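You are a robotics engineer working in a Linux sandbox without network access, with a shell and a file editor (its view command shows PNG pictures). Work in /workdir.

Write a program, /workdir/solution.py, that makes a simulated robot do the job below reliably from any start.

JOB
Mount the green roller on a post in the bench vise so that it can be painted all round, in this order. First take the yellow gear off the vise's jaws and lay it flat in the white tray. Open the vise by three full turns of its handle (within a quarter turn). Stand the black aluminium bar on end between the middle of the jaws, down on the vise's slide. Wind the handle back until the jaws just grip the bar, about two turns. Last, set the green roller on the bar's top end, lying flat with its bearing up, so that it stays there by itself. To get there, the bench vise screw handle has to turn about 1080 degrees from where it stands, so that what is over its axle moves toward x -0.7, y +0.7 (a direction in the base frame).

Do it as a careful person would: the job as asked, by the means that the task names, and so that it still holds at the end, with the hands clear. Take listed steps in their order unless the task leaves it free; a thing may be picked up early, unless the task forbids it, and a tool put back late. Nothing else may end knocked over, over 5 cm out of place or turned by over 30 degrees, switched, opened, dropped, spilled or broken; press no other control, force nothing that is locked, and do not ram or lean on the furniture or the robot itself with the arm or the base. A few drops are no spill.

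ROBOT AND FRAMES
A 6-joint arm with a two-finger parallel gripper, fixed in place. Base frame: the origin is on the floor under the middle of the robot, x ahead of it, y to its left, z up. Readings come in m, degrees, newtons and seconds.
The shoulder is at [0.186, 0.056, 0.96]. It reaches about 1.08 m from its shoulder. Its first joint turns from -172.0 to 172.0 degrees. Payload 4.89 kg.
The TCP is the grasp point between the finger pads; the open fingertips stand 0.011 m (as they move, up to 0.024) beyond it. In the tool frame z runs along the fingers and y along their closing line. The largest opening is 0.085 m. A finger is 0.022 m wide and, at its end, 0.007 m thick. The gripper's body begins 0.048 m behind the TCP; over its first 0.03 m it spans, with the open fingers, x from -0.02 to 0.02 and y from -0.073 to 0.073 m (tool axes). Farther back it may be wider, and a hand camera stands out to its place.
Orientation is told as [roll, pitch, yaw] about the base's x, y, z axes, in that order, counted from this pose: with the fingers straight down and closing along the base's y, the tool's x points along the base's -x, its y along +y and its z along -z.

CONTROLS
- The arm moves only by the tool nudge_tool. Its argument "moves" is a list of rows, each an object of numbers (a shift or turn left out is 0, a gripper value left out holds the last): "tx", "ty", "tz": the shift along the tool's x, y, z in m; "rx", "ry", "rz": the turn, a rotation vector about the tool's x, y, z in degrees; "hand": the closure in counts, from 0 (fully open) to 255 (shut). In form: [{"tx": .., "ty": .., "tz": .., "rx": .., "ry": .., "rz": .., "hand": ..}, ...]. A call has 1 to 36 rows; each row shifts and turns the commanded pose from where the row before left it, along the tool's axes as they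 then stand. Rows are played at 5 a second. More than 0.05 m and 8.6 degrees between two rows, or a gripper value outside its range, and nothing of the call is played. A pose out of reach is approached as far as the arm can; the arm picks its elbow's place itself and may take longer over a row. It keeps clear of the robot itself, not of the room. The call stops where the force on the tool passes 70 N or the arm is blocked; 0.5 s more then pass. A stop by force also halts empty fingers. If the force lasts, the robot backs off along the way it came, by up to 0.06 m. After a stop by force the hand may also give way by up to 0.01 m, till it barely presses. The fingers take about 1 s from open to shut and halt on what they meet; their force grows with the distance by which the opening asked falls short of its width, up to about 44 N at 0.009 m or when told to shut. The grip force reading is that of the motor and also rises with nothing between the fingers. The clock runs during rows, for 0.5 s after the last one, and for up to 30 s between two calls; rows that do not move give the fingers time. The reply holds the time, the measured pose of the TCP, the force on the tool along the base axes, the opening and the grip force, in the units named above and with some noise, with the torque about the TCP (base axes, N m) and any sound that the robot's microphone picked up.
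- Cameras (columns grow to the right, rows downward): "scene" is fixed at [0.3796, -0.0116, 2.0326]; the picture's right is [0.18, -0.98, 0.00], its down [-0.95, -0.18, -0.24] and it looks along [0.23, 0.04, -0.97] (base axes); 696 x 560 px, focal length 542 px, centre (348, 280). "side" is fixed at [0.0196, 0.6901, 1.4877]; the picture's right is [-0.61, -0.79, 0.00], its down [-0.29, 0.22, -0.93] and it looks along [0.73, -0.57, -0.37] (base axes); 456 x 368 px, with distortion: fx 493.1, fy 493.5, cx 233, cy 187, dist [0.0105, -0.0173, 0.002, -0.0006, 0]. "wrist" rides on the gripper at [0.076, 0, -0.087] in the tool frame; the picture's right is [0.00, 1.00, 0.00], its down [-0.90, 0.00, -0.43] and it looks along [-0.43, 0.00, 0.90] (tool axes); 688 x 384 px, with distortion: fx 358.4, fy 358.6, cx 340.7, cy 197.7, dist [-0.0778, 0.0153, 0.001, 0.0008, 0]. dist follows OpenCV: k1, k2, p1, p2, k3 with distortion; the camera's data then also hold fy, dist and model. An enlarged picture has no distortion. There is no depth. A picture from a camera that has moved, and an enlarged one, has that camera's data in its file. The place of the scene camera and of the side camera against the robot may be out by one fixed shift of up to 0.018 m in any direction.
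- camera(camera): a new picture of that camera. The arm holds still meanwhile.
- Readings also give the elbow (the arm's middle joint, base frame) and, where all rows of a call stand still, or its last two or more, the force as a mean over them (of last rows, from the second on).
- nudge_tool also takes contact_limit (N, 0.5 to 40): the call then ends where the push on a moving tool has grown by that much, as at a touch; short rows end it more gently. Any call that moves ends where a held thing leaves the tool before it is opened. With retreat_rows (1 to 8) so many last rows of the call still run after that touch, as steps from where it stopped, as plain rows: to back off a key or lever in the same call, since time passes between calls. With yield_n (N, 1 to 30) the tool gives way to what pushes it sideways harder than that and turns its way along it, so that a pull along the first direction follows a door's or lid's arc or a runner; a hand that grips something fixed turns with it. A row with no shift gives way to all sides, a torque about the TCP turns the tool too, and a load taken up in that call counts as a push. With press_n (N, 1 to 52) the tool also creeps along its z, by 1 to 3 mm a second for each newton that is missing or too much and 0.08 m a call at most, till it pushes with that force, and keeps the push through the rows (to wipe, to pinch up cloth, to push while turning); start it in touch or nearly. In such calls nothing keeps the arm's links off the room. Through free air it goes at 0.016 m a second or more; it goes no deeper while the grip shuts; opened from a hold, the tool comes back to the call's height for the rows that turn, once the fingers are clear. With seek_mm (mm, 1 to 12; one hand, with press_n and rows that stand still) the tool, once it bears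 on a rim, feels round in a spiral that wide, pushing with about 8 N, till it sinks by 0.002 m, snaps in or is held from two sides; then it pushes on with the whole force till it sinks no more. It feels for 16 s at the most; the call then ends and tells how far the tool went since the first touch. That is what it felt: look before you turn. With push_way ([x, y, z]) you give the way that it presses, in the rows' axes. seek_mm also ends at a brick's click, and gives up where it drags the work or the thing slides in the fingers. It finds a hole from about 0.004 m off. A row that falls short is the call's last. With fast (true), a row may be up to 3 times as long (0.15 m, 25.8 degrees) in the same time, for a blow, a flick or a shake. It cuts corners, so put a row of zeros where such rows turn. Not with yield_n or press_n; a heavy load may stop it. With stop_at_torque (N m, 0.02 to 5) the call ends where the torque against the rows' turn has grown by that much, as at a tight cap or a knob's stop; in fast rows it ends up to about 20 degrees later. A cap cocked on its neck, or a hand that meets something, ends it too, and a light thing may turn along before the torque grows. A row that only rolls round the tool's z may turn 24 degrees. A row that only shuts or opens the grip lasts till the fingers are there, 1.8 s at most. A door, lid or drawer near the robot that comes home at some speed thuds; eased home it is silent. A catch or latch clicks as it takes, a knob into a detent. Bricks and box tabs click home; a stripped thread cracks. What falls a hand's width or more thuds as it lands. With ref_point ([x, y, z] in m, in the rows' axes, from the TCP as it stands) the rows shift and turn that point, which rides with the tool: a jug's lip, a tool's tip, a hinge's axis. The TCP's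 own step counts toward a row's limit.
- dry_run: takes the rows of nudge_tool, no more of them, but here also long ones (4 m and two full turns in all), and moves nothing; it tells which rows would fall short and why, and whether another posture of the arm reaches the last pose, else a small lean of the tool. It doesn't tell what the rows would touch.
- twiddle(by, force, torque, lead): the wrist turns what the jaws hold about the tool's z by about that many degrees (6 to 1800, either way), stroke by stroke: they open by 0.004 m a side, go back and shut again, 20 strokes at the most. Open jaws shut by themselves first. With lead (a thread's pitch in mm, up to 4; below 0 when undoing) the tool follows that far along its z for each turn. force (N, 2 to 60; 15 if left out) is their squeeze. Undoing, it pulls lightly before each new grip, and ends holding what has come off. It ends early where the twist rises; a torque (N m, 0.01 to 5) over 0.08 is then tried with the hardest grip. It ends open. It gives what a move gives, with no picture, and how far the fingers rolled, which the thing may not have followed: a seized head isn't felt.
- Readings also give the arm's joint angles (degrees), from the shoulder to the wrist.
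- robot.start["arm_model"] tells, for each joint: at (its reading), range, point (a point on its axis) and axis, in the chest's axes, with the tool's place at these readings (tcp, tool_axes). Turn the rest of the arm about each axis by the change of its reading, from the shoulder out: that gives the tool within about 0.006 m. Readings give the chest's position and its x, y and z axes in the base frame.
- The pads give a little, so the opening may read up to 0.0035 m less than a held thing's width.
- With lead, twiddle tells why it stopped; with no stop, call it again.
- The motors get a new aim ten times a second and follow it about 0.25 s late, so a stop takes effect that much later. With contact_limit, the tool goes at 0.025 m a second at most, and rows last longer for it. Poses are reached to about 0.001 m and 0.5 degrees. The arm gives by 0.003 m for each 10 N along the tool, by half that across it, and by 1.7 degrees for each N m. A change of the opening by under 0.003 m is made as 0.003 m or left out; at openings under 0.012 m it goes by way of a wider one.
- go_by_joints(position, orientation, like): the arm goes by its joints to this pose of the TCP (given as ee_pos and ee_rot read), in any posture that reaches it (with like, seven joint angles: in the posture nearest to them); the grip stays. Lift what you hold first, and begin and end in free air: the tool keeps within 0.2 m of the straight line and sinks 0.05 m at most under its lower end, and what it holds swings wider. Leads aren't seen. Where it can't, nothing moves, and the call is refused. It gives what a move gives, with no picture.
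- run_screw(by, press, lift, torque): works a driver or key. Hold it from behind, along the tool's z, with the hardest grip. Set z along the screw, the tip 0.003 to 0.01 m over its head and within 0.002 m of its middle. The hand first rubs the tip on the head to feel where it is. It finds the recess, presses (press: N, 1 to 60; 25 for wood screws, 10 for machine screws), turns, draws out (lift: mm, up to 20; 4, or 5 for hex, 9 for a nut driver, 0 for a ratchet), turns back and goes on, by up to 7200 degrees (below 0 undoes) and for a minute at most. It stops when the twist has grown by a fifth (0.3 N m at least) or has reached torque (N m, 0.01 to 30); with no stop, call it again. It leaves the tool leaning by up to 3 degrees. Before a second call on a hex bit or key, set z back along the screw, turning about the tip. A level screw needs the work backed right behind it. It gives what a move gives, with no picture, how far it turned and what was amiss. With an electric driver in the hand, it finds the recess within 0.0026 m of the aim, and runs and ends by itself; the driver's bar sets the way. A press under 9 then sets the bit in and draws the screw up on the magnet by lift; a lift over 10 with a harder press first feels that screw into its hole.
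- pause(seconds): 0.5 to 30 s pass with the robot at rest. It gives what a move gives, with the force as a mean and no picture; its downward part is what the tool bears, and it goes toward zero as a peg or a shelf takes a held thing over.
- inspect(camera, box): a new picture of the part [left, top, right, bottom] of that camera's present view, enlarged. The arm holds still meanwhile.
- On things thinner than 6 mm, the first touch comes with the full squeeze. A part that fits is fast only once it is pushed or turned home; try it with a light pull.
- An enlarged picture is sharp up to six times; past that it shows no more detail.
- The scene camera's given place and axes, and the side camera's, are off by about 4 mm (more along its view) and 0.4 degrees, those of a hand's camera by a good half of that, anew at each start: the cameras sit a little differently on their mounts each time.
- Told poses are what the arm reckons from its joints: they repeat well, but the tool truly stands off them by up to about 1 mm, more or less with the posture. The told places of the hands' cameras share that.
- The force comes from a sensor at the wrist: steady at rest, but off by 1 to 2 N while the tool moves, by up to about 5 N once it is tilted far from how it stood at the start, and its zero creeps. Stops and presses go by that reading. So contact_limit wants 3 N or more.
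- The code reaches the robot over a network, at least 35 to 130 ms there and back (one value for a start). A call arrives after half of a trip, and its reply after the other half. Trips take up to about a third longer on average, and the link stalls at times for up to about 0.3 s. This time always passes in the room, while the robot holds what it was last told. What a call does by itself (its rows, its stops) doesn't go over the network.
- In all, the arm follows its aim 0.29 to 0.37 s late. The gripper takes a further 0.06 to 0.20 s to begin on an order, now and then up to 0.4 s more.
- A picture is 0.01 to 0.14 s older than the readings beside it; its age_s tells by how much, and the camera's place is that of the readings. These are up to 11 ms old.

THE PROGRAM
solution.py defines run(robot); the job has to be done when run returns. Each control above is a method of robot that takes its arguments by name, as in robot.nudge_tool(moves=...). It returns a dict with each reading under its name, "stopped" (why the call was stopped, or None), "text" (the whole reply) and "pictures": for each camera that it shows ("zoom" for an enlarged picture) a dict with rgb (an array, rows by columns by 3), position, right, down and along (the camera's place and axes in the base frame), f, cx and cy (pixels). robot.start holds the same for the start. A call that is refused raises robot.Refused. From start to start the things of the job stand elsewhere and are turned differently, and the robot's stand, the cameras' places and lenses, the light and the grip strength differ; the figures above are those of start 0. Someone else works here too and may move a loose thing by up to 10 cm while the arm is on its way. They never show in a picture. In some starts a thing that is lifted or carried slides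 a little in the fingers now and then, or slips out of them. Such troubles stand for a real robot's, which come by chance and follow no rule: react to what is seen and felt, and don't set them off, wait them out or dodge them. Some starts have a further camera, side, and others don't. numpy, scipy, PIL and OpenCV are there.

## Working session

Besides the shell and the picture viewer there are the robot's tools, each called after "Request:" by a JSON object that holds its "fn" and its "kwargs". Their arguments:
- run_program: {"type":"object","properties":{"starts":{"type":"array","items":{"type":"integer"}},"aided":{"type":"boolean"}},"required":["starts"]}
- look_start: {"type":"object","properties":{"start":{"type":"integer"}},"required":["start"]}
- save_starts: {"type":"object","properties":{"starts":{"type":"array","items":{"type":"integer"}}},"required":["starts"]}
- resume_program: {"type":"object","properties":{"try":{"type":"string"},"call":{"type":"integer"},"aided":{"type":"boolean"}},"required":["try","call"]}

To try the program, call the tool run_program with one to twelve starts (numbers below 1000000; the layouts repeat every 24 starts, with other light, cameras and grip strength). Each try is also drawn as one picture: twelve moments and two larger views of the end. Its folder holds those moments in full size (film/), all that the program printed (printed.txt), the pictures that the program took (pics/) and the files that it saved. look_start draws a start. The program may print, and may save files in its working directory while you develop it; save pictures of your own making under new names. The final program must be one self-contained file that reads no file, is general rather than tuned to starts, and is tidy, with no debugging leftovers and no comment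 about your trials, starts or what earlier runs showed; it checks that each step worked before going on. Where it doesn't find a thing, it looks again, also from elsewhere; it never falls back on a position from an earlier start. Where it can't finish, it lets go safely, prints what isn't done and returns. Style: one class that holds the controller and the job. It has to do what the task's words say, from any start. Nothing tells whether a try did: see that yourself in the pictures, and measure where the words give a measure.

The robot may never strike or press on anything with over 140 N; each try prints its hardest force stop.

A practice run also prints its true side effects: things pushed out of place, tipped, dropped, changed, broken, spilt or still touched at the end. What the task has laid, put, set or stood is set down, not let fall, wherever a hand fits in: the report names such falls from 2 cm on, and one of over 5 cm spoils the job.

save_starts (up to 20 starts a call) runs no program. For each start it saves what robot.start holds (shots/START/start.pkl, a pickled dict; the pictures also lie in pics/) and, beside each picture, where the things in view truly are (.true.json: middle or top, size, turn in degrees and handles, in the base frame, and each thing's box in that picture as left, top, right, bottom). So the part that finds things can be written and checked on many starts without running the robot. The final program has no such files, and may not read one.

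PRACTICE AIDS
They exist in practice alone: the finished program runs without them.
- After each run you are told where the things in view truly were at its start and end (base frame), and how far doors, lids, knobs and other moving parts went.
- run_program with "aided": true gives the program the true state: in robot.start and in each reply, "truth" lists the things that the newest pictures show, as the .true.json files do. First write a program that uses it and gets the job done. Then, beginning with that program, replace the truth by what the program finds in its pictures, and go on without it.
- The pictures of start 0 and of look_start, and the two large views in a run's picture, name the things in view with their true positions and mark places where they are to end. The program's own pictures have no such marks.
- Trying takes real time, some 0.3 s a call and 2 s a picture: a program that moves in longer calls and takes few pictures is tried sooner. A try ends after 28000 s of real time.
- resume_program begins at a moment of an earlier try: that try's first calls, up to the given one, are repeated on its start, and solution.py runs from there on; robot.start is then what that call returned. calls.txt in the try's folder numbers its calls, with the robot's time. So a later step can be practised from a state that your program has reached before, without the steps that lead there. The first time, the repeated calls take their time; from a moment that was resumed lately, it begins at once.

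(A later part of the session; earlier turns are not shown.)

Request:
{"fn": "run_program", "kwargs": {"starts": [160,161,162,164,165,166,167,168,169,170,171,172]}}

```text
start 160: the program ran to its end; ended at 321 s after 129 calls; force stops 0; side effects: none; picture: runs/053_start160/film.png
truly, at the start (base frame, m): printed gear middle [0.32, -0.55, 1.051], turned 180.0 degrees; flake tray top [0.998, -0.536, 0.889], turned 84.0 degrees; bench vise screw handle middle [0.236, -0.545, 0.927], turned to 360.0 degrees (shut -1080.0, open 5400.0); profile offcut middle [0.58, -0.571, 0.895], turned 47.0 degrees; bench vise jaws top [0.317, -0.545, 0.977], turned 180.0 degrees; printed roller middle [0.81, -0.55, 0.893], turned 180.0 degrees; bench vise jaw middle [0.344, -0.545, 0.965], slid to 0.004 (shut -0.012, open 0.06)
truly, at the end (base frame, m): printed gear middle [0.986, -0.535, 0.898], turned -134.0 degrees; flake tray top [0.998, -0.536, 0.889], turned 84.0 degrees; bench vise screw handle middle [0.233, -0.524, 0.932], turned to 690.8 degrees (shut -1080.0, open 5400.0); profile offcut middle [0.313, -0.545, 1.025], turned -90.0 degrees; bench vise jaws top [0.317, -0.545, 0.977], turned 180.0 degrees; printed roller middle [0.313, -0.545, 1.093], turned 162.0 degrees; second printed roller bearing middle [0.313, -0.545, 1.104], slid to 0.0 (shut 0.0, open 0.006); bench vise jaw middle [0.34, -0.545, 0.965], slid to 0.0077 (shut -0.012, open 0.06); green-trim printer print button middle [0.471, -0.817, 1.296], slid to -0.0 (shut 0.0, open 0.003); green-trim printer home button middle [0.498, -0.817, 1.296], slid to -0.0 (shut 0.0, open 0.003); green-trim printer unload button middle [0.525, -0.817, 1.296], slid to -0.0 (shut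 0.0, open 0.003); green-trim printer load button middle [0.552, -0.817, 1.296], slid to -0.0 (shut 0.0, open 0.003); green-trim printer heat button middle [0.579, -0.817, 1.296], slid to -0.0 (shut 0.0, open 0.003); green-trim printer print head middle [0.595, -0.784, 1.103], slid to 0.0 (shut -0.08, open 0.14); test cube middle [0.565, -0.725, 0.973], turned -170.0 degrees; green-trim printer gantry middle [0.615, -0.806, 1.1], slid to -0.0 (shut -0.09, open 0.095)
truly, parts that move: bench vise screw handle turns from -1080 (shut) to 5400 (open) degrees: 360 at the start, 360 to 1439.5 on the way, 690.8 at the end; bench vise jaw slides from -12 (shut) to 60 (open) mm: 4 at the start, 4 to 16 on the way, 7.7 at the end; green-trim printer print button slides from 0 (shut) to 3 (open) mm: -0 at the start, -0 to -0 on the way, -0 at the end; green-trim printer home button slides from 0 (shut) to 3 (open) mm: -0 at the start, -0 to -0 on the way, -0 at the end; green-trim printer unload button slides from 0 (shut) to 3 (open) mm: -0 at the start, -0 to -0 on the way, -0 at the end; green-trim printer print head slides from -80 (shut) to 140 (open) mm: 0 at the start, 0 to 0 on the way, 0 at the end; green-trim printer load button slides from 0 (shut) to 3 (open) mm: -0 at the start, -0 to -0 on the way, -0 at the end; green-trim printer heat button slides from 0 (shut) to 3 (open) mm: -0 at the start, -0 to -0 on the way, -0 at the end
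The roller is mounted on the bar.

start 161: the program ran to its end; ended at 336 s after 145 calls; force stops 0; side effects: none; picture: runs/053_start161/film.png
truly, at the start (base frame, m): printed gear middle [0.22, -0.75, 1.051], turned 180.0 degrees; flake tray top [0.83, -0.755, 0.889], turned -90.0 degrees; bench vise screw handle middle [0.136, -0.745, 0.927], turned to 360.0 degrees (shut -1080.0, open 5400.0); profile offcut middle [0.461, -0.72, 0.895], turned -6.0 degrees; printed roller middle [0.71, -0.75, 0.893], turned 180.0 degrees
truly, at the end (base frame, m): printed gear middle [0.819, -0.756, 0.898], turned -147.0 degrees; flake tray top [0.83, -0.755, 0.889], turned -90.0 degrees; bench vise screw handle middle [0.133, -0.722, 0.934], turned to 687.4 degrees (shut -1080.0, open 5400.0); profile offcut middle [0.213, -0.74, 1.025], turned -90.0 degrees; printed roller middle [0.211, -0.738, 1.093], turned 171.0 degrees; second printed roller bearing middle [0.211, -0.738, 1.104], slid to 0.0 (shut 0.0, open 0.006); bench vise jaw middle [0.24, -0.745, 0.965], slid to 0.0076 (shut -0.012, open 0.06); green-trim printer print button middle [0.371, -1.017, 1.296], slid to -0.0 (shut 0.0, open 0.003); green-trim printer home button middle [0.398, -1.017, 1.296], slid to -0.0 (shut 0.0, open 0.003); green-trim printer unload button middle [0.425, -1.017, 1.296], slid to -0.0 (shut 0.0, open 0.003); green-trim printer load button middle [0.452, -1.017, 1.296], slid to -0.0 (shut 0.0, open 0.003); green-trim printer heat button middle [0.479, -1.017, 1.296], slid to -0.0 (shut 0.0, open 0.003); green-trim printer print head middle [0.495, -0.984, 1.103], slid to 0.0 (shut -0.08, open 0.14); green-trim printer feed tube middle [0.593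, -0.943, 1.244]; test cube middle [0.465, -0.925, 0.973], turned -170.0 degrees; green-trim printer gantry middle [0.515, -1.006, 1.1], slid to -0.0 (shut -0.09, open 0.095)
truly, parts that move: bench vise screw handle turns from -1080 (shut) to 5400 (open) degrees: 360 at the start, 360 to 1435.1 on the way, 687.4 at the end; bench vise jaw slides from -12 (shut) to 60 (open) mm: 4 at the start, 4 to 15.9 on the way, 7.6 at the end; green-trim printer print button slides from 0 (shut) to 3 (open) mm: -0 at the start, -0 to -0 on the way, -0 at the end; green-trim printer home button slides from 0 (shut) to 3 (open) mm: -0 at the start, -0 to -0 on the way, -0 at the end; green-trim printer unload button slides from 0 (shut) to 3 (open) mm: -0 at the start, -0 to -0 on the way, -0 at the end; green-trim printer print head slides from -80 (shut) to 140 (open) mm: 0 at the start, 0 to 0 on the way, 0 at the end; green-trim printer load button slides from 0 (shut) to 3 (open) mm: -0 at the start, -0 to -0 on the way, -0 at the end; green-trim printer heat button slides from 0 (shut) to 3 (open) mm: -0 at the start, -0 to -0 on the way, -0 at the end
The roller is mounted on the bar.

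start 162: the program ran to its end; ended at 254 s after 102 calls; force stops 0; side effects: none; picture: runs/053_start162/film.png
truly, at the start (base frame, m): printed gear middle [0.37, -0.5, 1.051], turned 180.0 degrees; flake tray top [0.98, -0.505, 0.889], turned -90.0 degrees; bench vise screw handle middle [0.286, -0.495, 0.927], turned to 360.0 degrees (shut -1080.0, open 5400.0); profile offcut middle [0.62, -0.484, 0.895], turned 43.0 degrees; bench vise jaws top [0.367, -0.495, 0.977], turned 180.0 degrees; printed roller middle [0.86, -0.5, 0.893], turned 180.0 degrees; bench vise jaw middle [0.394, -0.495, 0.965], slid to 0.004 (shut -0.012, open 0.06)
truly, at the end (base frame, m): printed gear middle [0.981, -0.507, 0.898], turned -98.0 degrees; flake tray top [0.98, -0.505, 0.889], turned -90.0 degrees; bench vise screw handle middle [0.283, -0.474, 0.932], turned to 691.0 degrees (shut -1080.0, open 5400.0); profile offcut middle [0.363, -0.496, 1.025], turned -90.0 degrees; bench vise jaws top [0.367, -0.495, 0.977], turned 180.0 degrees; printed roller middle [0.364, -0.496, 1.093], turned 151.0 degrees; second printed roller bearing middle [0.364, -0.496, 1.104], slid to 0.0 (shut 0.0, open 0.006); bench vise jaw middle [0.39, -0.495, 0.965], slid to 0.0077 (shut -0.012, open 0.06); green-trim printer print button middle [0.521, -0.767, 1.296], slid to -0.0 (shut 0.0, open 0.003); green-trim printer home button middle [0.548, -0.767, 1.296], slid to -0.0 (shut 0.0, open 0.003); green-trim printer unload button middle [0.575, -0.767, 1.296], slid to -0.0 (shut 0.0, open 0.003); green-trim printer load button middle [0.602, -0.767, 1.296], slid to -0.0 (shut 0.0, open 0.003); green-trim printer heat button middle [0.629, -0.767, 1.296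], slid to -0.0 (shut 0.0, open 0.003); green-trim printer print head middle [0.645, -0.734, 1.103], slid to 0.0 (shut -0.08, open 0.14); test cube middle [0.615, -0.675, 0.973], turned -170.0 degrees; green-trim printer power switch middle [0.426, -0.845, 0.96], turned to -12.0 degrees (shut -12.0, open 12.0)
truly, parts that move: bench vise screw handle turns from -1080 (shut) to 5400 (open) degrees: 360 at the start, 360 to 1441.8 on the way, 691 at the end; bench vise jaw slides from -12 (shut) to 60 (open) mm: 4 at the start, 4 to 16 on the way, 7.7 at the end; green-trim printer print button slides from 0 (shut) to 3 (open) mm: -0 at the start, -0 to -0 on the way, -0 at the end; green-trim printer home button slides from 0 (shut) to 3 (open) mm: -0 at the start, -0 to -0 on the way, -0 at the end; green-trim printer unload button slides from 0 (shut) to 3 (open) mm: -0 at the start, -0 to -0 on the way, -0 at the end; green-trim printer print head slides from -80 (shut) to 140 (open) mm: 0 at the start, 0 to 0 on the way, 0 at the end; green-trim printer load button slides from 0 (shut) to 3 (open) mm: -0 at the start, -0 to -0 on the way, -0 at the end; green-trim printer heat button slides from 0 (shut) to 3 (open) mm: -0 at the start, -0 to -0 on the way, -0 at the end
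The roller is mounted on the bar.

start 164: the program ran to its end; ended at 371 s after 161 calls; force stops 0; side effects: none; picture: runs/053_start164/film.png
truly, at the start (base frame, m): printed gear middle [0.42, -0.45, 1.051], turned -180.0 degrees; flake tray top [1.048, -0.438, 0.889], turned -97.0 degrees; bench vise screw handle middle [0.337, -0.445, 0.927], turned to 360.0 degrees (shut -1080.0, open 5400.0); profile offcut middle [0.76, -0.425, 0.895], turned 42.0 degrees; bench vise jaws top [0.417, -0.445, 0.977], turned -180.0 degrees; printed roller middle [0.91, -0.45, 0.893], turned -180.0 degrees
truly, at the end (base frame, m): printed gear middle [1.037, -0.437, 0.898], turned -81.0 degrees; flake tray top [1.048, -0.438, 0.889], turned -97.0 degrees; bench vise screw handle middle [0.333, -0.42, 0.934], turned to 685.4 degrees (shut -1080.0, open 5400.0); profile offcut middle [0.413, -0.444, 1.025], turned 90.0 degrees; bench vise jaws top [0.417, -0.445, 0.977], turned -180.0 degrees; printed roller middle [0.415, -0.444, 1.093], turned 139.0 degrees; second printed roller bearing middle [0.415, -0.444, 1.104], slid to 0.0 (shut 0.0, open 0.006); bench vise jaw middle [0.441, -0.445, 0.965], slid to 0.0076 (shut -0.012, open 0.06); green-trim printer print button middle [0.571, -0.717, 1.296], slid to -0.0 (shut 0.0, open 0.003); green-trim printer home button middle [0.598, -0.717, 1.296], slid to -0.0 (shut 0.0, open 0.003); green-trim printer unload button middle [0.625, -0.717, 1.296], slid to -0.0 (shut 0.0, open 0.003); green-trim printer load button middle [0.652, -0.717, 1.296], slid to -0.0 (shut 0.0, open 0.003); green-trim printer heat button middle [0.679, -0.717, 1.296], slid to -0.0 (shut 0.0, open 0.003); green-trim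 printer print head middle [0.695, -0.684, 1.103], slid to 0.0 (shut -0.08, open 0.14); test cube middle [0.665, -0.625, 0.973], turned -170.0 degrees; green-trim printer gantry middle [0.716, -0.706, 1.1], slid to -0.0 (shut -0.09, open 0.095)
truly, parts that move: bench vise screw handle turns from -1080 (shut) to 5400 (open) degrees: 360 at the start, 360 to 1439.9 on the way, 685.4 at the end; bench vise jaw slides from -12 (shut) to 60 (open) mm: 4 at the start, 4 to 16 on the way, 7.6 at the end; green-trim printer print button slides from 0 (shut) to 3 (open) mm: -0 at the start, -0 to -0 on the way, -0 at the end; green-trim printer home button slides from 0 (shut) to 3 (open) mm: -0 at the start, -0 to -0 on the way, -0 at the end; green-trim printer unload button slides from 0 (shut) to 3 (open) mm: -0 at the start, -0 to -0 on the way, -0 at the end; green-trim printer print head slides from -80 (shut) to 140 (open) mm: 0 at the start, 0 to 0 on the way, 0 at the end; green-trim printer load button slides from 0 (shut) to 3 (open) mm: -0 at the start, -0 to -0 on the way, -0 at the end; green-trim printer heat button slides from 0 (shut) to 3 (open) mm: -0 at the start, -0 to -0 on the way, -0 at the end
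The roller is mounted on the bar.

start 165: the program ran to its end; ended at 333 s after 145 calls; force stops 0; side effects: none; picture: runs/053_start165/film.png
truly, at the start (base frame, m): printed gear middle [0.32, -0.55, 1.051], turned -180.0 degrees; flake tray top [0.92, -0.547, 0.889], turned -13.0 degrees; bench vise screw handle middle [0.237, -0.545, 0.927], turned to 360.0 degrees (shut -1080.0, open 5400.0); profile offcut middle [0.569, -0.522, 0.895], turned 148.0 degrees; bench vise jaws top [0.317, -0.545, 0.977], turned -180.0 degrees; printed roller middle [0.81, -0.55, 0.893], turned -180.0 degrees; bench vise jaw middle [0.344, -0.545, 0.965], slid to 0.004 (shut -0.012, open 0.06)
truly, at the end (base frame, m): printed gear middle [0.92, -0.547, 0.898], turned -121.0 degrees; flake tray top [0.92, -0.547, 0.889], turned -13.0 degrees; bench vise screw handle middle [0.233, -0.524, 0.932], turned to 690.9 degrees (shut -1080.0, open 5400.0); profile offcut middle [0.313, -0.546, 1.025], turned -90.0 degrees; bench vise jaws top [0.317, -0.545, 0.977], turned -180.0 degrees; printed roller middle [0.313, -0.546, 1.093], turned 141.0 degrees; second printed roller bearing middle [0.313, -0.546, 1.104], slid to 0.0 (shut 0.0, open 0.006); bench vise jaw middle [0.341, -0.545, 0.965], slid to 0.0077 (shut -0.012, open 0.06); green-trim printer print button middle [0.471, -0.817, 1.296], slid to -0.0 (shut 0.0, open 0.003); green-trim printer home button middle [0.498, -0.817, 1.296], slid to -0.0 (shut 0.0, open 0.003); green-trim printer unload button middle [0.525, -0.817, 1.296], slid to -0.0 (shut 0.0, open 0.003); green-trim printer load button middle [0.552, -0.817, 1.296], slid to -0.0 (shut 0.0, open 0.003); green-trim printer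 heat button middle [0.579, -0.817, 1.296], slid to -0.0 (shut 0.0, open 0.003); green-trim printer print head middle [0.595, -0.784, 1.103], slid to 0.0 (shut -0.08, open 0.14); test cube middle [0.565, -0.725, 0.973], turned -170.0 degrees; green-trim printer gantry middle [0.616, -0.806, 1.1], slid to -0.0 (shut -0.09, open 0.095)
truly, parts that move: bench vise screw handle turns from -1080 (shut) to 5400 (open) degrees: 360 at the start, 360 to 1439.2 on the way, 690.9 at the end; bench vise jaw slides from -12 (shut) to 60 (open) mm: 4 at the start, 4 to 16 on the way, 7.7 at the end; green-trim printer print button slides from 0 (shut) to 3 (open) mm: -0 at the start, -0 to -0 on the way, -0 at the end; green-trim printer home button slides from 0 (shut) to 3 (open) mm: -0 at the start, -0 to -0 on the way, -0 at the end; green-trim printer unload button slides from 0 (shut) to 3 (open) mm: -0 at the start, -0 to -0 on the way, -0 at the end; green-trim printer print head slides from -80 (shut) to 140 (open) mm: 0 at the start, 0 to 0 on the way, 0 at the end; green-trim printer load button slides from 0 (shut) to 3 (open) mm: -0 at the start, -0 to -0 on the way, -0 at the end; green-trim printer heat button slides from 0 (shut) to 3 (open) mm: -0 at the start, -0 to -0 on the way, -0 at the end
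The roller is mounted on the bar.

start 166: the program ran to its end; ended at 254 s after 101 calls; force stops 0; side effects: none; picture: runs/053_start166/film.png
truly, at the start (base frame, m): printed gear middle [0.42, -0.45, 1.051], turned 180.0 degrees; flake tray top [1.03, -0.455, 0.889], turned -90.0 degrees; bench vise screw handle middle [0.336, -0.445, 0.927], turned to 360.0 degrees (shut -1080.0, open 5400.0); profile offcut middle [0.767, -0.476, 0.895], turned 16.0 degrees; bench vise jaws top [0.417, -0.445, 0.977], turned 180.0 degrees; printed roller middle [0.91, -0.45, 0.893], turned 180.0 degrees; bench vise jaw middle [0.444, -0.445, 0.965], slid to 0.004 (shut -0.012, open 0.06)
truly, at the end (base frame, m): printed gear middle [1.032, -0.455, 0.898], turned -86.0 degrees; flake tray top [1.03, -0.455, 0.889], turned -90.0 degrees; bench vise screw handle middle [0.333, -0.424, 0.932], turned to 690.2 degrees (shut -1080.0, open 5400.0); profile offcut middle [0.413, -0.442, 1.025], turned 90.0 degrees; bench vise jaws top [0.417, -0.445, 0.977], turned 180.0 degrees; printed roller middle [0.413, -0.443, 1.093], turned 150.0 degrees; second printed roller bearing middle [0.413, -0.443, 1.104], slid to 0.0 (shut 0.0, open 0.006); bench vise jaw middle [0.44, -0.445, 0.965], slid to 0.0077 (shut -0.012, open 0.06); green-trim printer print button middle [0.571, -0.717, 1.296], slid to -0.0 (shut 0.0, open 0.003); green-trim printer home button middle [0.598, -0.717, 1.296], slid to -0.0 (shut 0.0, open 0.003); green-trim printer unload button middle [0.625, -0.717, 1.296], slid to -0.0 (shut 0.0, open 0.003); green-trim printer load button middle [0.652, -0.717, 1.296], slid to -0.0 (shut 0.0, open 0.003); green-trim printer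 heat button middle [0.679, -0.717, 1.296], slid to -0.0 (shut 0.0, open 0.003); green-trim printer print head middle [0.695, -0.684, 1.103], slid to 0.0 (shut -0.08, open 0.14); test cube middle [0.665, -0.625, 0.973], turned -170.0 degrees; green-trim printer power switch middle [0.476, -0.795, 0.96], turned to -12.0 degrees (shut -12.0, open 12.0)
truly, parts that move: bench vise screw handle turns from -1080 (shut) to 5400 (open) degrees: 360 at the start, 360 to 1439.4 on the way, 690.2 at the end; bench vise jaw slides from -12 (shut) to 60 (open) mm: 4 at the start, 4 to 16 on the way, 7.7 at the end; green-trim printer print button slides from 0 (shut) to 3 (open) mm: -0 at the start, -0 to -0 on the way, -0 at the end; green-trim printer home button slides from 0 (shut) to 3 (open) mm: -0 at the start, -0 to -0 on the way, -0 at the end; green-trim printer unload button slides from 0 (shut) to 3 (open) mm: -0 at the start, -0 to -0 on the way, -0 at the end; green-trim printer print head slides from -80 (shut) to 140 (open) mm: 0 at the start, 0 to 0 on the way, 0 at the end; green-trim printer load button slides from 0 (shut) to 3 (open) mm: -0 at the start, -0 to -0 on the way, -0 at the end; green-trim printer heat button slides from 0 (shut) to 3 (open) mm: -0 at the start, -0 to -0 on the way, -0 at the end
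The roller is mounted on the bar.

start 167: the program ran to its end; ended at 243 s after 101 calls; force stops 0; side effects: none; picture: runs/053_start167/film.png
truly, at the start (base frame, m): printed gear middle [0.37, -0.5, 1.051], turned 180.0 degrees; flake tray top [0.98, -0.505, 0.889], turned -90.0 degrees; bench vise screw handle middle [0.286, -0.495, 0.927], turned to 360.0 degrees (shut -1080.0, open 5400.0); profile offcut middle [0.645, -0.533, 0.895], turned 8.0 degrees; bench vise jaws top [0.367, -0.495, 0.977], turned 180.0 degrees; printed roller middle [0.86, -0.5, 0.893], turned 180.0 degrees; bench vise jaw middle [0.394, -0.495, 0.965], slid to 0.004 (shut -0.012, open 0.06)
truly, at the end (base frame, m): printed gear middle [0.982, -0.506, 0.898], turned -135.0 degrees; flake tray top [0.98, -0.505, 0.889], turned -90.0 degrees; bench vise screw handle middle [0.283, -0.474, 0.932], turned to 690.8 degrees (shut -1080.0, open 5400.0); profile offcut middle [0.363, -0.495, 1.025], turned -90.0 degrees; bench vise jaws top [0.367, -0.495, 0.977], turned 180.0 degrees; printed roller middle [0.363, -0.497, 1.093], turned 150.0 degrees; second printed roller bearing middle [0.363, -0.497, 1.104], slid to 0.0 (shut 0.0, open 0.006); bench vise jaw middle [0.39, -0.495, 0.965], slid to 0.0077 (shut -0.012, open 0.06); green-trim printer print button middle [0.521, -0.767, 1.296], slid to -0.0 (shut 0.0, open 0.003); green-trim printer home button middle [0.548, -0.767, 1.296], slid to -0.0 (shut 0.0, open 0.003); green-trim printer unload button middle [0.575, -0.767, 1.296], slid to -0.0 (shut 0.0, open 0.003); green-trim printer load button middle [0.602, -0.767, 1.296], slid to -0.0 (shut 0.0, open 0.003); green-trim printer heat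 button middle [0.629, -0.767, 1.296], slid to -0.0 (shut 0.0, open 0.003); green-trim printer print head middle [0.645, -0.734, 1.103], slid to 0.0 (shut -0.08, open 0.14); test cube middle [0.615, -0.675, 0.973], turned -170.0 degrees; green-trim printer gantry middle [0.665, -0.756, 1.1], slid to -0.0 (shut -0.09, open 0.095)
truly, parts that move: bench vise screw handle turns from -1080 (shut) to 5400 (open) degrees: 360 at the start, 360 to 1442 on the way, 690.8 at the end; bench vise jaw slides from -12 (shut) to 60 (open) mm: 4 at the start, 4 to 16 on the way, 7.7 at the end; green-trim printer print button slides from 0 (shut) to 3 (open) mm: -0 at the start, -0 to -0 on the way, -0 at the end; green-trim printer home button slides from 0 (shut) to 3 (open) mm: -0 at the start, -0 to -0 on the way, -0 at the end; green-trim printer unload button slides from 0 (shut) to 3 (open) mm: -0 at the start, -0 to -0 on the way, -0 at the end; green-trim printer print head slides from -80 (shut) to 140 (open) mm: 0 at the start, 0 to 0 on the way, 0 at the end; green-trim printer load button slides from 0 (shut) to 3 (open) mm: -0 at the start, -0 to -0 on the way, -0 at the end; green-trim printer heat button slides from 0 (shut) to 3 (open) mm: -0 at the start, -0 to -0 on the way, -0 at the end
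The roller is mounted on the bar.

start 168: the program ran to its end; ended at 255 s after 109 calls; force stops 0; side effects: none; picture: runs/053_start168/film.png
truly, at the start (base frame, m): printed gear middle [0.615, -0.092, 1.051], turned -135.0 degrees; flake tray top [1.05, 0.336, 0.889], turned -45.0 degrees; bench vise screw handle middle [0.553, -0.147, 0.927], turned to 360.0 degrees (shut -1080.0, open 5400.0); profile offcut middle [0.867, 0.181, 0.895], turned -162.0 degrees; bench vise jaws top [0.61, -0.09, 0.977], turned -135.0 degrees; printed roller middle [0.962, 0.255, 0.893], turned -135.0 degrees
truly, at the end (base frame, m): printed gear middle [1.035, 0.333, 0.898], turned -142.0 degrees; flake tray top [1.05, 0.336, 0.889], turned -45.0 degrees; bench vise screw handle middle [0.536, -0.135, 0.932], turned to 691.8 degrees (shut -1080.0, open 5400.0); profile offcut middle [0.607, -0.094, 1.025], turned 139.0 degrees; bench vise jaws top [0.61, -0.09, 0.977], turned -135.0 degrees; printed roller middle [0.608, -0.093, 1.093], turned -172.0 degrees; second printed roller bearing middle [0.608, -0.093, 1.104], slid to 0.0 (shut 0.0, open 0.006); bench vise jaw middle [0.626, -0.074, 0.965], slid to 0.0077 (shut -0.012, open 0.06); green-trim printer print button middle [0.911, -0.174, 1.296], slid to -0.0 (shut 0.0, open 0.003); green-trim printer home button middle [0.93, -0.154, 1.296], slid to -0.0 (shut 0.0, open 0.003); green-trim printer unload button middle [0.949, -0.135, 1.296], slid to -0.0 (shut 0.0, open 0.003); green-trim printer load button middle [0.968, -0.116, 1.296], slid to -0.0 (shut 0.0, open 0.003); green-trim printer heat button middle [0.987, -0.097, 1.296], slid to -0.0 (shut 0.0, open 0.003); green-trim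 printer print head middle [0.975, -0.063, 1.103], slid to 0.0 (shut -0.08, open 0.14); test cube middle [0.912, -0.042, 0.973], turned -125.0 degrees; green-trim printer gantry middle [1.005, -0.063, 1.1], slid to -0.0 (shut -0.09, open 0.095)
truly, parts that move: bench vise screw handle turns from -1080 (shut) to 5400 (open) degrees: 360 at the start, 360 to 1439.6 on the way, 691.8 at the end; bench vise jaw slides from -12 (shut) to 60 (open) mm: 4 at the start, 4 to 16 on the way, 7.7 at the end; green-trim printer print button slides from 0 (shut) to 3 (open) mm: -0 at the start, -0 to -0 on the way, -0 at the end; green-trim printer home button slides from 0 (shut) to 3 (open) mm: -0 at the start, -0 to -0 on the way, -0 at the end; green-trim printer unload button slides from 0 (shut) to 3 (open) mm: -0 at the start, -0 to -0 on the way, -0 at the end; green-trim printer print head slides from -80 (shut) to 140 (open) mm: 0 at the start, 0 to 0 on the way, 0 at the end; green-trim printer load button slides from 0 (shut) to 3 (open) mm: -0 at the start, -0 to -0 on the way, -0 at the end; green-trim printer heat button slides from 0 (shut) to 3 (open) mm: -0 at the start, -0 to -0 on the way, -0 at the end
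The roller is mounted on the bar.

start 169: the program ran to its end; ended at 339 s after 146 calls; force stops 0; side effects: none; picture: runs/053_start169/film.png
truly, at the start (base frame, m): printed gear middle [0.32, -0.6, 1.051], turned -180.0 degrees; flake tray top [0.93, -0.605, 0.889], turned -90.0 degrees; bench vise screw handle middle [0.237, -0.595, 0.927], turned to 360.0 degrees (shut -1080.0, open 5400.0); profile offcut middle [0.587, -0.613, 0.895], turned 138.0 degrees; bench vise jaws top [0.317, -0.595, 0.977], turned -180.0 degrees; printed roller middle [0.81, -0.6, 0.893], turned -180.0 degrees
truly, at the end (base frame, m): printed gear middle [0.931, -0.614, 0.898], turned -145.0 degrees; flake tray top [0.93, -0.605, 0.889], turned -90.0 degrees; bench vise screw handle middle [0.233, -0.574, 0.932], turned to 691.3 degrees (shut -1080.0, open 5400.0); profile offcut middle [0.313, -0.596, 1.025], turned -90.0 degrees; bench vise jaws top [0.317, -0.595, 0.977], turned -180.0 degrees; printed roller middle [0.314, -0.594, 1.093], turned 135.0 degrees; second printed roller bearing middle [0.314, -0.594, 1.104], slid to 0.0 (shut 0.0, open 0.006); bench vise jaw middle [0.341, -0.595, 0.965], slid to 0.0077 (shut -0.012, open 0.06); green-trim printer print button middle [0.471, -0.867, 1.296], slid to -0.0 (shut 0.0, open 0.003); green-trim printer home button middle [0.498, -0.867, 1.296], slid to -0.0 (shut 0.0, open 0.003); green-trim printer unload button middle [0.525, -0.867, 1.296], slid to -0.0 (shut 0.0, open 0.003); green-trim printer load button middle [0.552, -0.867, 1.296], slid to -0.0 (shut 0.0, open 0.003); green-trim printer heat button middle [0.579, -0.867, 1.296], slid to -0.0 (shut 0.0, open 0.003)
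truly, parts that move: bench vise screw handle turns from -1080 (shut) to 5400 (open) degrees: 360 at the start, 360 to 1440.4 on the way, 691.3 at the end; bench vise jaw slides from -12 (shut) to 60 (open) mm: 4 at the start, 4 to 16 on the way, 7.7 at the end; green-trim printer print button slides from 0 (shut) to 3 (open) mm: -0 at the start, -0 to -0 on the way, -0 at the end; green-trim printer home button slides from 0 (shut) to 3 (open) mm: -0 at the start, -0 to -0 on the way, -0 at the end; green-trim printer unload button slides from 0 (shut) to 3 (open) mm: -0 at the start, -0 to -0 on the way, -0 at the end; green-trim printer print head slides from -80 (shut) to 140 (open) mm: 0 at the start, 0 to 0 on the way, 0 at the end; green-trim printer load button slides from 0 (shut) to 3 (open) mm: -0 at the start, -0 to -0 on the way, -0 at the end; green-trim printer heat button slides from 0 (shut) to 3 (open) mm: -0 at the start, -0 to -0 on the way, -0 at the end
The roller is mounted on the bar.

start 170: the program ran to its end; ended at 274 s after 111 calls; force stops 0; side effects: none; picture: runs/053_start170/film.png
truly, at the start (base frame, m): printed gear middle [0.65, 0.02, 1.051], turned -90.0 degrees; flake tray top [0.648, 0.714, 0.889], turned 148.0 degrees; bench vise screw handle middle [0.645, -0.063, 0.927], turned to 360.0 degrees (shut -1080.0, open 5400.0); profile offcut middle [0.648, 0.325, 0.895], turned 77.0 degrees; bench vise jaws top [0.645, 0.017, 0.977], turned -90.0 degrees; printed roller middle [0.65, 0.51, 0.893], turned -90.0 degrees; bench vise jaw middle [0.645, 0.044, 0.965], slid to 0.004 (shut -0.012, open 0.06)
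truly, at the end (base frame, m): printed gear middle [0.648, 0.714, 0.898], turned -38.0 degrees; flake tray top [0.648, 0.714, 0.889], turned 148.0 degrees; bench vise screw handle middle [0.624, -0.067, 0.932], turned to 691.2 degrees (shut -1080.0, open 5400.0); profile offcut middle [0.645, 0.013, 1.025], turned 179.0 degrees; bench vise jaws top [0.645, 0.017, 0.977], turned -90.0 degrees; printed roller middle [0.645, 0.013, 1.093], turned -135.0 degrees; second printed roller bearing middle [0.645, 0.013, 1.104], slid to 0.0 (shut 0.0, open 0.006); bench vise jaw middle [0.645, 0.041, 0.965], slid to 0.0077 (shut -0.012, open 0.06); green-trim printer print button middle [0.917, 0.171, 1.296], slid to -0.0 (shut 0.0, open 0.003); green-trim printer home button middle [0.917, 0.198, 1.296], slid to -0.0 (shut 0.0, open 0.003); green-trim printer unload button middle [0.917, 0.225, 1.296], slid to -0.0 (shut 0.0, open 0.003); green-trim printer load button middle [0.917, 0.252, 1.296], slid to -0.0 (shut 0.0, open 0.003); green-trim printer heat button middle [0.917, 0.279, 1.296], slid to -0.0 (shut 0.0, open 0.003); green-trim printer print head middle [0.884, 0.295, 1.103], slid to 0.0 (shut -0.08, open 0.14); test cube middle [0.825, 0.265, 0.973], turned -80.0 degrees; green-trim printer feed tube middle [0.843, 0.393, 1.244]
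truly, parts that move: bench vise screw handle turns from -1080 (shut) to 5400 (open) degrees: 360 at the start, 360 to 1438.9 on the way, 691.2 at the end; bench vise jaw slides from -12 (shut) to 60 (open) mm: 4 at the start, 4 to 16 on the way, 7.7 at the end; green-trim printer print button slides from 0 (shut) to 3 (open) mm: -0 at the start, -0 to -0 on the way, -0 at the end; green-trim printer home button slides from 0 (shut) to 3 (open) mm: -0 at the start, -0 to -0 on the way, -0 at the end; green-trim printer unload button slides from 0 (shut) to 3 (open) mm: -0 at the start, -0 to -0 on the way, -0 at the end; green-trim printer print head slides from -80 (shut) to 140 (open) mm: 0 at the start, 0 to 0 on the way, 0 at the end; green-trim printer load button slides from 0 (shut) to 3 (open) mm: -0 at the start, -0 to -0 on the way, -0 at the end; green-trim printer heat button slides from 0 (shut) to 3 (open) mm: -0 at the start, -0 to -0 on the way, -0 at the end
The roller is mounted on the bar.

start 171: the program ran to its end; ended at 251 s after 106 calls; force stops 0; side effects: none; picture: runs/053_start171/film.png
truly, at the start (base frame, m): printed gear middle [0.55, 0.32, 1.051], turned -90.0 degrees; flake tray top [0.542, 0.944, 0.889], turned -9.0 degrees; bench vise screw handle middle [0.545, 0.236, 0.927], turned to 360.0 degrees (shut -1080.0, open 5400.0); profile offcut middle [0.556, 0.611, 0.895], turned -74.0 degrees; printed roller middle [0.55, 0.81, 0.893], turned -90.0 degrees; bench vise jaw middle [0.545, 0.344, 0.965], slid to 0.004 (shut -0.012, open 0.06)
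truly, at the end (base frame, m): printed gear middle [0.543, 0.945, 0.898], turned 7.0 degrees; flake tray top [0.542, 0.944, 0.889], turned -9.0 degrees; bench vise screw handle middle [0.524, 0.233, 0.932], turned to 691.3 degrees (shut -1080.0, open 5400.0); profile offcut middle [0.545, 0.313, 1.025], turned 0.0 degrees; printed roller middle [0.545, 0.313, 1.093], turned -173.0 degrees; second printed roller bearing middle [0.545, 0.313, 1.104], slid to 0.0 (shut 0.0, open 0.006); green-trim printer print button middle [0.817, 0.471, 1.296], slid to -0.0 (shut 0.0, open 0.003); bench vise jaw middle [0.545, 0.34, 0.965], slid to 0.0077 (shut -0.012, open 0.06); green-trim printer home button middle [0.817, 0.498, 1.296], slid to -0.0 (shut 0.0, open 0.003); green-trim printer unload button middle [0.817, 0.525, 1.296], slid to -0.0 (shut 0.0, open 0.003); green-trim printer load button middle [0.817, 0.552, 1.296], slid to -0.0 (shut 0.0, open 0.003); green-trim printer heat button middle [0.817, 0.579, 1.296], slid to -0.0 (shut 0.0, open 0.003); green-trim printer print head middle [0.784, 0.595, 1.103], slid to 0.0 (shut -0.08, open 0.14); green-trim printer feed tube middle [0.743, 0.693, 1.244]; green-trim printer gantry middle [0.806, 0.615, 1.1], slid to -0.0 (shut -0.09, open 0.095); test cube middle [0.725, 0.565, 0.973], turned -80.0 degrees
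truly, parts that move: bench vise screw handle turns from -1080 (shut) to 5400 (open) degrees: 360 at the start, 360 to 1439.4 on the way, 691.3 at the end; bench vise jaw slides from -12 (shut) to 60 (open) mm: 4 at the start, 4 to 16 on the way, 7.7 at the end; green-trim printer print button slides from 0 (shut) to 3 (open) mm: -0 at the start, -0 to -0 on the way, -0 at the end; green-trim printer home button slides from 0 (shut) to 3 (open) mm: -0 at the start, -0 to -0 on the way, -0 at the end; green-trim printer print head slides from -80 (shut) to 140 (open) mm: 0 at the start, 0 to 0 on the way, 0 at the end; green-trim printer unload button slides from 0 (shut) to 3 (open) mm: -0 at the start, -0 to -0 on the way, -0 at the end; green-trim printer load button slides from 0 (shut) to 3 (open) mm: -0 at the start, -0 to -0 on the way, -0 at the end; green-trim printer heat button slides from 0 (shut) to 3 (open) mm: -0 at the start, -0 to -0 on the way, -0 at the end
The roller is mounted on the bar.

start 172: the program ran to its end; ended at 6 s after 5 calls; force stops 0; side effects: none; picture: runs/053_start172/film.png
truly, at the start (base frame, m): printed gear middle [0.474, -0.658, 1.051], turned -135.0 degrees; flake tray top [0.968, -0.16, 0.889], turned 152.0 degrees; bench vise screw handle middle [0.411, -0.713, 0.927], turned to 360.0 degrees (shut -1080.0, open 5400.0); profile offcut middle [0.673, -0.462, 0.895], turned 144.0 degrees; bench vise jaws top [0.468, -0.656, 0.977], turned -135.0 degrees; printed roller middle [0.82, -0.311, 0.893], turned -135.0 degrees
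truly, at the end (base frame, m): printed gear middle [0.474, -0.658, 1.051], turned -135.0 degrees; flake tray top [0.968, -0.16, 0.889], turned 152.0 degrees; bench vise screw handle middle [0.411, -0.713, 0.927], turned to 360.0 degrees (shut -1080.0, open 5400.0); profile offcut middle [0.673, -0.462, 0.895], turned 144.0 degrees; bench vise jaws top [0.468, -0.656, 0.977], turned -135.0 degrees; printed roller middle [0.82, -0.311, 0.893], turned -135.0 degrees
truly, parts that move: bench vise screw handle turns from -1080 (shut) to 5400 (open) degrees: 360 at the start, 360 to 360 on the way, 360 at the end
Stopped: the arm did not get through (the arm fell short). Not done: find the vise and the things; lay the gear in the tray; open the vise by three turns; stand the bar between the jaws; wind the jaws onto the bar; set the roller on the bar.
```

```bash
cd /workdir && ls runs/053_start172 && cat runs/053_start172/calls.txt | cut -c1-400 && cat runs/053_start172/log.txt | cut -c1-600 && python3 dev/brief.py 053 | grep -v push
```

```text
calls.txt
film
film.png
log.txt
pics
printed.txt
solution.py
1 0.1 s camera
2 3.2 s nudge_tool
3 4.0 s nudge_tool
4 4.9 s nudge_tool
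5 5.7 s nudge_tool
 #1 [0] spot_vise -> (P[ 467.9 -658.1    0. ] y-135 t0.0, 0.8336)  (0.3s)
 #1 [0] search tray -> (P[-701.8    4.7  885. ] y17 t0.0, 0.7878)  (1.3s)
 #1 [0] search roller -> (P[-491.1    6.6  885. ] y0 t0.0, 0.924)  (0.1s)
 #1 [0] search bar -> (P[-278.3    9.7  895. ] y99 t0.0, 0.4898)  (0.5s)
== 160 cal 0.47 err -0.6,0.6,-0.4 dz0.7 gap17.3 gap29.0 dz-0.3 post0.49 post0.56 MOVED-roller LOST#103 dz-0.1 
== 161 cal 0.55 err -0.3,4.5,-1.6 dz-0.4 gap17.4 gap28.9 LOST#52 dz-0.7 dz-0.7 post0.58 post0.60 LOST#119 dz0.1 
== 162 cal 0.46 err 0.5,0.0,-0.3 dz-0.3 gap17.5 gap29.2 dz0.0 post0.48 post0.39 dz0.2 
== 164 cal 0.36 err 0.8,1.0,-0.2 dz1.9 gap17.2 gap29.3 MOVED-bar LOST#61 slid dz1.1 dz1.4 post0.51 post0.57 LOST#133 dz-0.7 
== 165 cal 0.55 err -0.5,0.9,-0.2 dz0.5 gap17.5 gap29.0 MOVED-bar LOST#63 dz3.0 post0.55 post0.64 LOST#117 dz-0.0 
== 166 cal 0.44 err 0.3,1.3,-0.3 dz0.7 gap17.5 gap29.2 dz0.3 post0.47 post0.41 dz-0.3 
== 167 cal 0.48 err 1.6,1.4,-0.1 dz0.9 gap17.4 gap29.3 dz-0.2 post0.53 post0.47 dz0.8 
== 168 cal 0.45 err -0.8,0.0,-0.1 dz0.2 gap17.5 gap29.0 MOVED-bar dz-0.8 post0.49 post0.58 dz0.5 
== 169 cal 0.54 err 0.1,-0.3,-0.1 MOVED-gear dz0.3 gap17.4 gap29.1 dz0.1 MOVED-bar dz0.7 dz-1.1 post0.51 post0.57 slid dz0.3 
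== 170 cal 0.51 err -0.1,0.2,-0.2 dz0.4 gap17.4 gap29.1 MOVED-bar dz0.2 post0.55 post0.56 dz0.8 
== 171 cal 0.50 err 0.7,0.6,-0.0 dz0.7 gap17.2 gap29.0 slid dz2.0 post0.47 post0.55 dz-0.2 
== 172 
```

View /workdir/runs/053_start172/film.png

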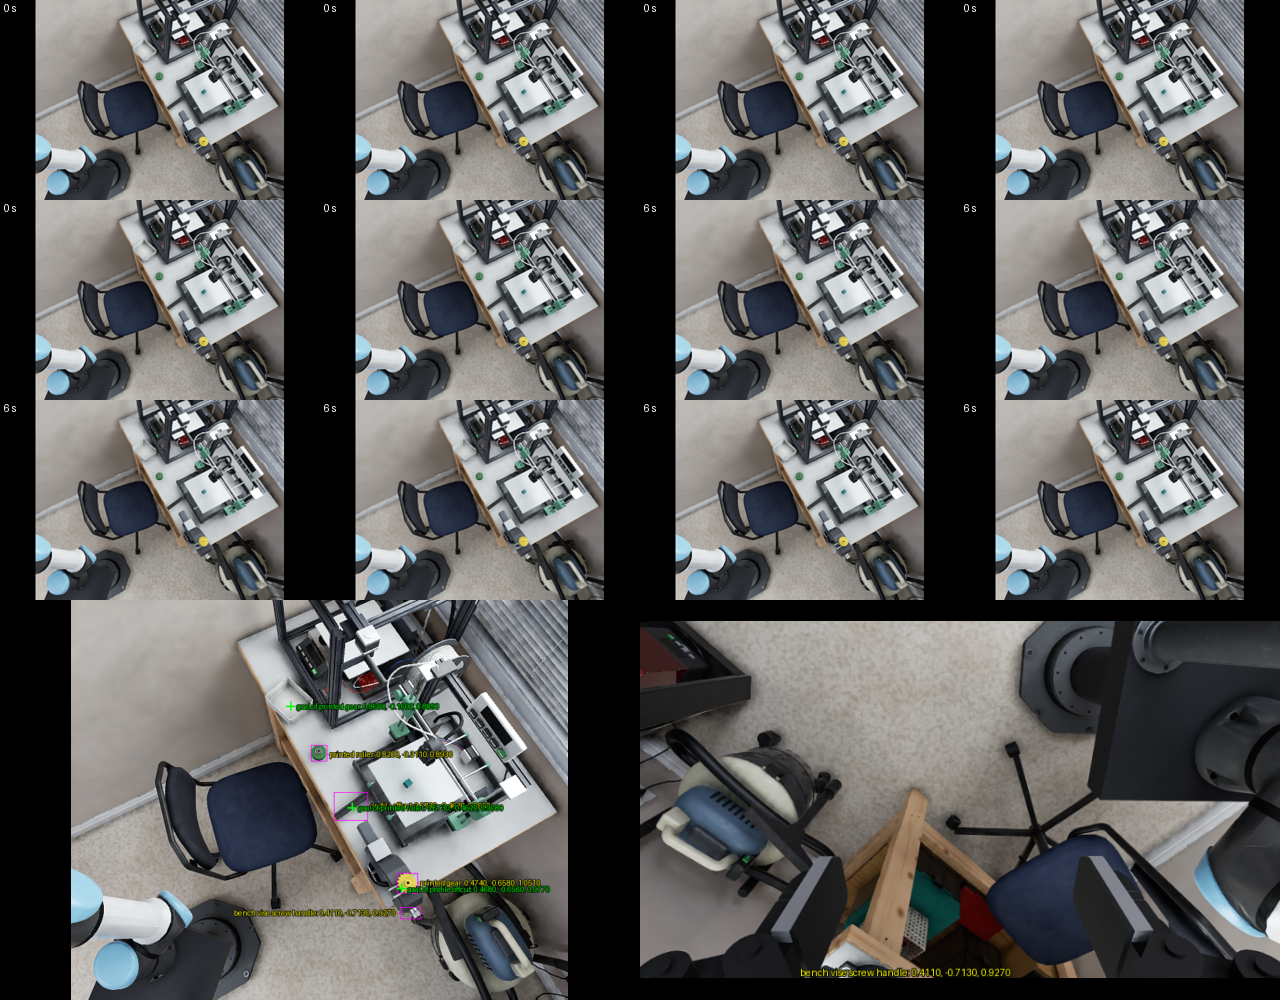

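```bash
cd /workdir && cat dev/logwrap.py; ls dev; cat dev/replay.py
```

```text
# ---- development logging
def run(robot):
    import traceback, time, functools
    np.set_printoptions(precision=4, suppress=True, linewidth=200)
    f = open('log.txt', 'w'); depth = [0]
    def short(j, x):
        if isinstance(x, np.ndarray):
            if x.shape == (4, 4): return f"P{(1000*x[:3,3]).round(1)} y{j.yaw(x):.0f} t{np.degrees(np.arccos(np.clip(abs(x[2,2]),0,1))):.1f}"
            return str(x) if x.size < 8 else f"arr{x.shape}"
        if isinstance(x, dict): return x.get('camera', 'dict')
        if isinstance(x, (list, tuple)): return '(' + ', '.join(short(j, y) for y in x[:6]) + ')'
        if isinstance(x, float): return f"{x:.4g}"
        return 'fn' if callable(x) else str(x)[:45]
    class Counting:
        n = 0
        def __getattr__(s, k):
            v = getattr(robot, k)
            if k in ('nudge_tool', 'camera', 'pause', 'inspect'):
                def call(**kw):
                    Counting.n += 1; r = v(**kw)
                    if r.get('stopped'): print('  ' * depth[0], f"#{Counting.n} STOP", r['stopped'][:70], np.round(r['contact_force'], 1), r['finger_gap'], file=f)
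                    if k != 'camera' and 'truth' in r: Counting.truth = r['truth']
                    return r
                return call
            return v
    def wrap(name):
        inner = getattr(ViseJob, name)
        def outer(j, *a, **k):
            t = time.process_time(); depth[0] += 1; extra = ''
            try: r = inner(j, *a, **k)
            finally: depth[0] -= 1
            if name == 'refine' and depth[0] and job.in_search: return r
            if name in ('has_slid', 'take') and j.held: extra = f"grip {(1000*j.held[1][:3,3]).round(1)} load {short(j, j.tool @ j.held[1])} gap {j.opening:.4f} {j.reading['finger_force']}N"
            if name in ('calibrate',): extra = f"vise {short(j, j.vise)} {j.yaw(j.vise):.2f} mount {j.difference(np.eye(4), j.mounts['wrist'])}"
            if name in ('lower',): extra = f"dz {1000*(j.tool[2,3]-a[0][2,3]):.1f}"
            if name == 'push_on_handle': extra = f'ang {a[0]:.0f}'
            if name in ('bar_stands',): extra = f"post {j.post}"
            if name in ('look_at',): extra = f"tool {short(j, j.tool)}"
            if name in ('has_lost_load',) and not r: return r
            print('  ' * depth[0], f"#{Counting.n} [{j.reading['time']:.0f}] {name}", *[short(j, x) for x in a if not isinstance(x, (dict, list)) and name not in ('deliver','plan_release','push_on_handle','wind')], '->', short(j, r), extra, f"({time.process_time()-t:.1f}s)", file=f, flush=True)
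            return r
        setattr(ViseJob, name, outer)
    search = ViseJob.search
    def search2(j, *a):
        j.in_search = True
        try: return search(j, *a)
        finally: j.in_search = False
    ViseJob.search = search2; ViseJob.in_search = False
    for name in ('spot_vise calibrate search refine look_at find has_moved has_slid plan_transfer take has_lost_load lower deliver '
                 'plan_release plan_stroke plan_bar_shift move_tray fetch_tray plan_crank wind push_on_handle look_at_gap bar_stands measure_post').split(): wrap(name)
    job = ViseJob(Counting())
    try: job.run()
    except Exception: traceback.print_exc(file=f); print(traceback.format_exc()[-400:])
    f.close()
barall.py
barbench.py
barcollect.py
barend.py
barexp.py
barexp2.py
barneg.py
barprof.py
barq.py
barscene.py
barview.py
both.sh
boxes.py
brief.py
calq.py
chk.py
cr.py
dims.py
droptest.py
e1.py
e2.py
ed.py
fake.py
helper.py
inh2.py
inh3.py
inh4.py
inh5.py
inhand.py
inhand2.py
inhand3.py
job_aided.py
job_slide.py
kin.py
kin_only.py
l19.py
l19b.py
l19c.py
l19d.py
l19e.py
l19f.py
l19g.py
l19h.py
l19i.py
l19j.py
l19k.py
lay.py
logwrap.py
mc.py
moves.py
offl.py
ov.py
pics.py
plans.py
probe1.py
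replay.py
rt.py
s3.py
see.py
sheet.py
show.py
t.py
t2.py
t_scene.py
t_wrist.py
traybench.py
traypics.py
tri.py
vis.py
import sys,re; sys.path.insert(0,'/workdir/dev')
from see import *
def setup(run):
    i=int(run.split('start')[1]); j=job(i%24); L=open(f'runs/{run}/log.txt').read()
    m=re.search(r'calibrate -> (\S+) vise P\[\s*(\S+)\s+(\S+).*t0.0 (\S+) mount \(array\((.*?)\), array\((.*?)\)\)',L)
    j.vise=j.shift(float(m[2])/1000,float(m[3])/1000)@j.turn(2,float(m[4])); j.mounts['wrist']=j.motion(np.array(eval(m[5])),np.array(eval(m[6])))
    fs=sorted(glob.glob(f'runs/{run}/pics/*_wrist.png'))[1:]
    return j,L,fs
def near(j,fs,p):
    best=[]
    for f in fs:
        c=json.load(open(f.replace('.png','.json')))
        r,dn,al,pp=(np.array(c[k]) for k in ('right','down','along','position'))
        z=-0.431*dn+0.902*al; z/=np.linalg.norm(z); R=np.c_[np.cross(r,z),r,z]
        best.append(np.linalg.norm(j.apply(np.linalg.inv(j.vise),[pp-R@j.CAMERA_AT])[0]-p))
    return fs[int(np.argmin(best))]
if __name__=='__main__':
  ims=[]
  for run in ('016_start3','016_start10','016_start5','016_start1'):
    j,L,fs=setup(run)
    for m in re.finditer(r'look_at \((\S+), 0, 1.042\) bar .*tool P\[\s*(\S+)\s+(\S+)\s+(\S+?)\s*\].*\n.*post \[\s*(\S+)\s+(\S+)',L):
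        f=near(j,fs,np.array([float(m[k]) for k in (2,3,4)])/1000); v=wrist(j,f)
        j.handle_angle=(2*float(m[1])-.016)/.004*360
        pose=j.shift(float(m[5])-j.jaw_gap/2,float(m[6]))@j.standing_bar(90)
        o=j.outline('bar',v,pose); im=draw(j,v,j.apply(pose,o[:,:3]))
        c=j.project(v,pose[None,:3,3]+(0,0,.03))[0].astype(int)
        ims.append(cv2.resize(np.pad(im,((100,100),(0,0),(0,0)))[c[1]+20:c[1]+180,c[0]-75:c[0]+75],None,fx=2,fy=2))
  Image.fromarray(np.vstack([np.hstack(ims[:4]),np.hstack(ims[4:])])).save('v/a.png')
```

Request:
{"fn": "save_starts", "kwargs": {"starts": [172]}}

```text
shots/172: start.pkl, pics/000_scene.true.json, pics/000_wrist.true.json, pics/000_side.true.json
```

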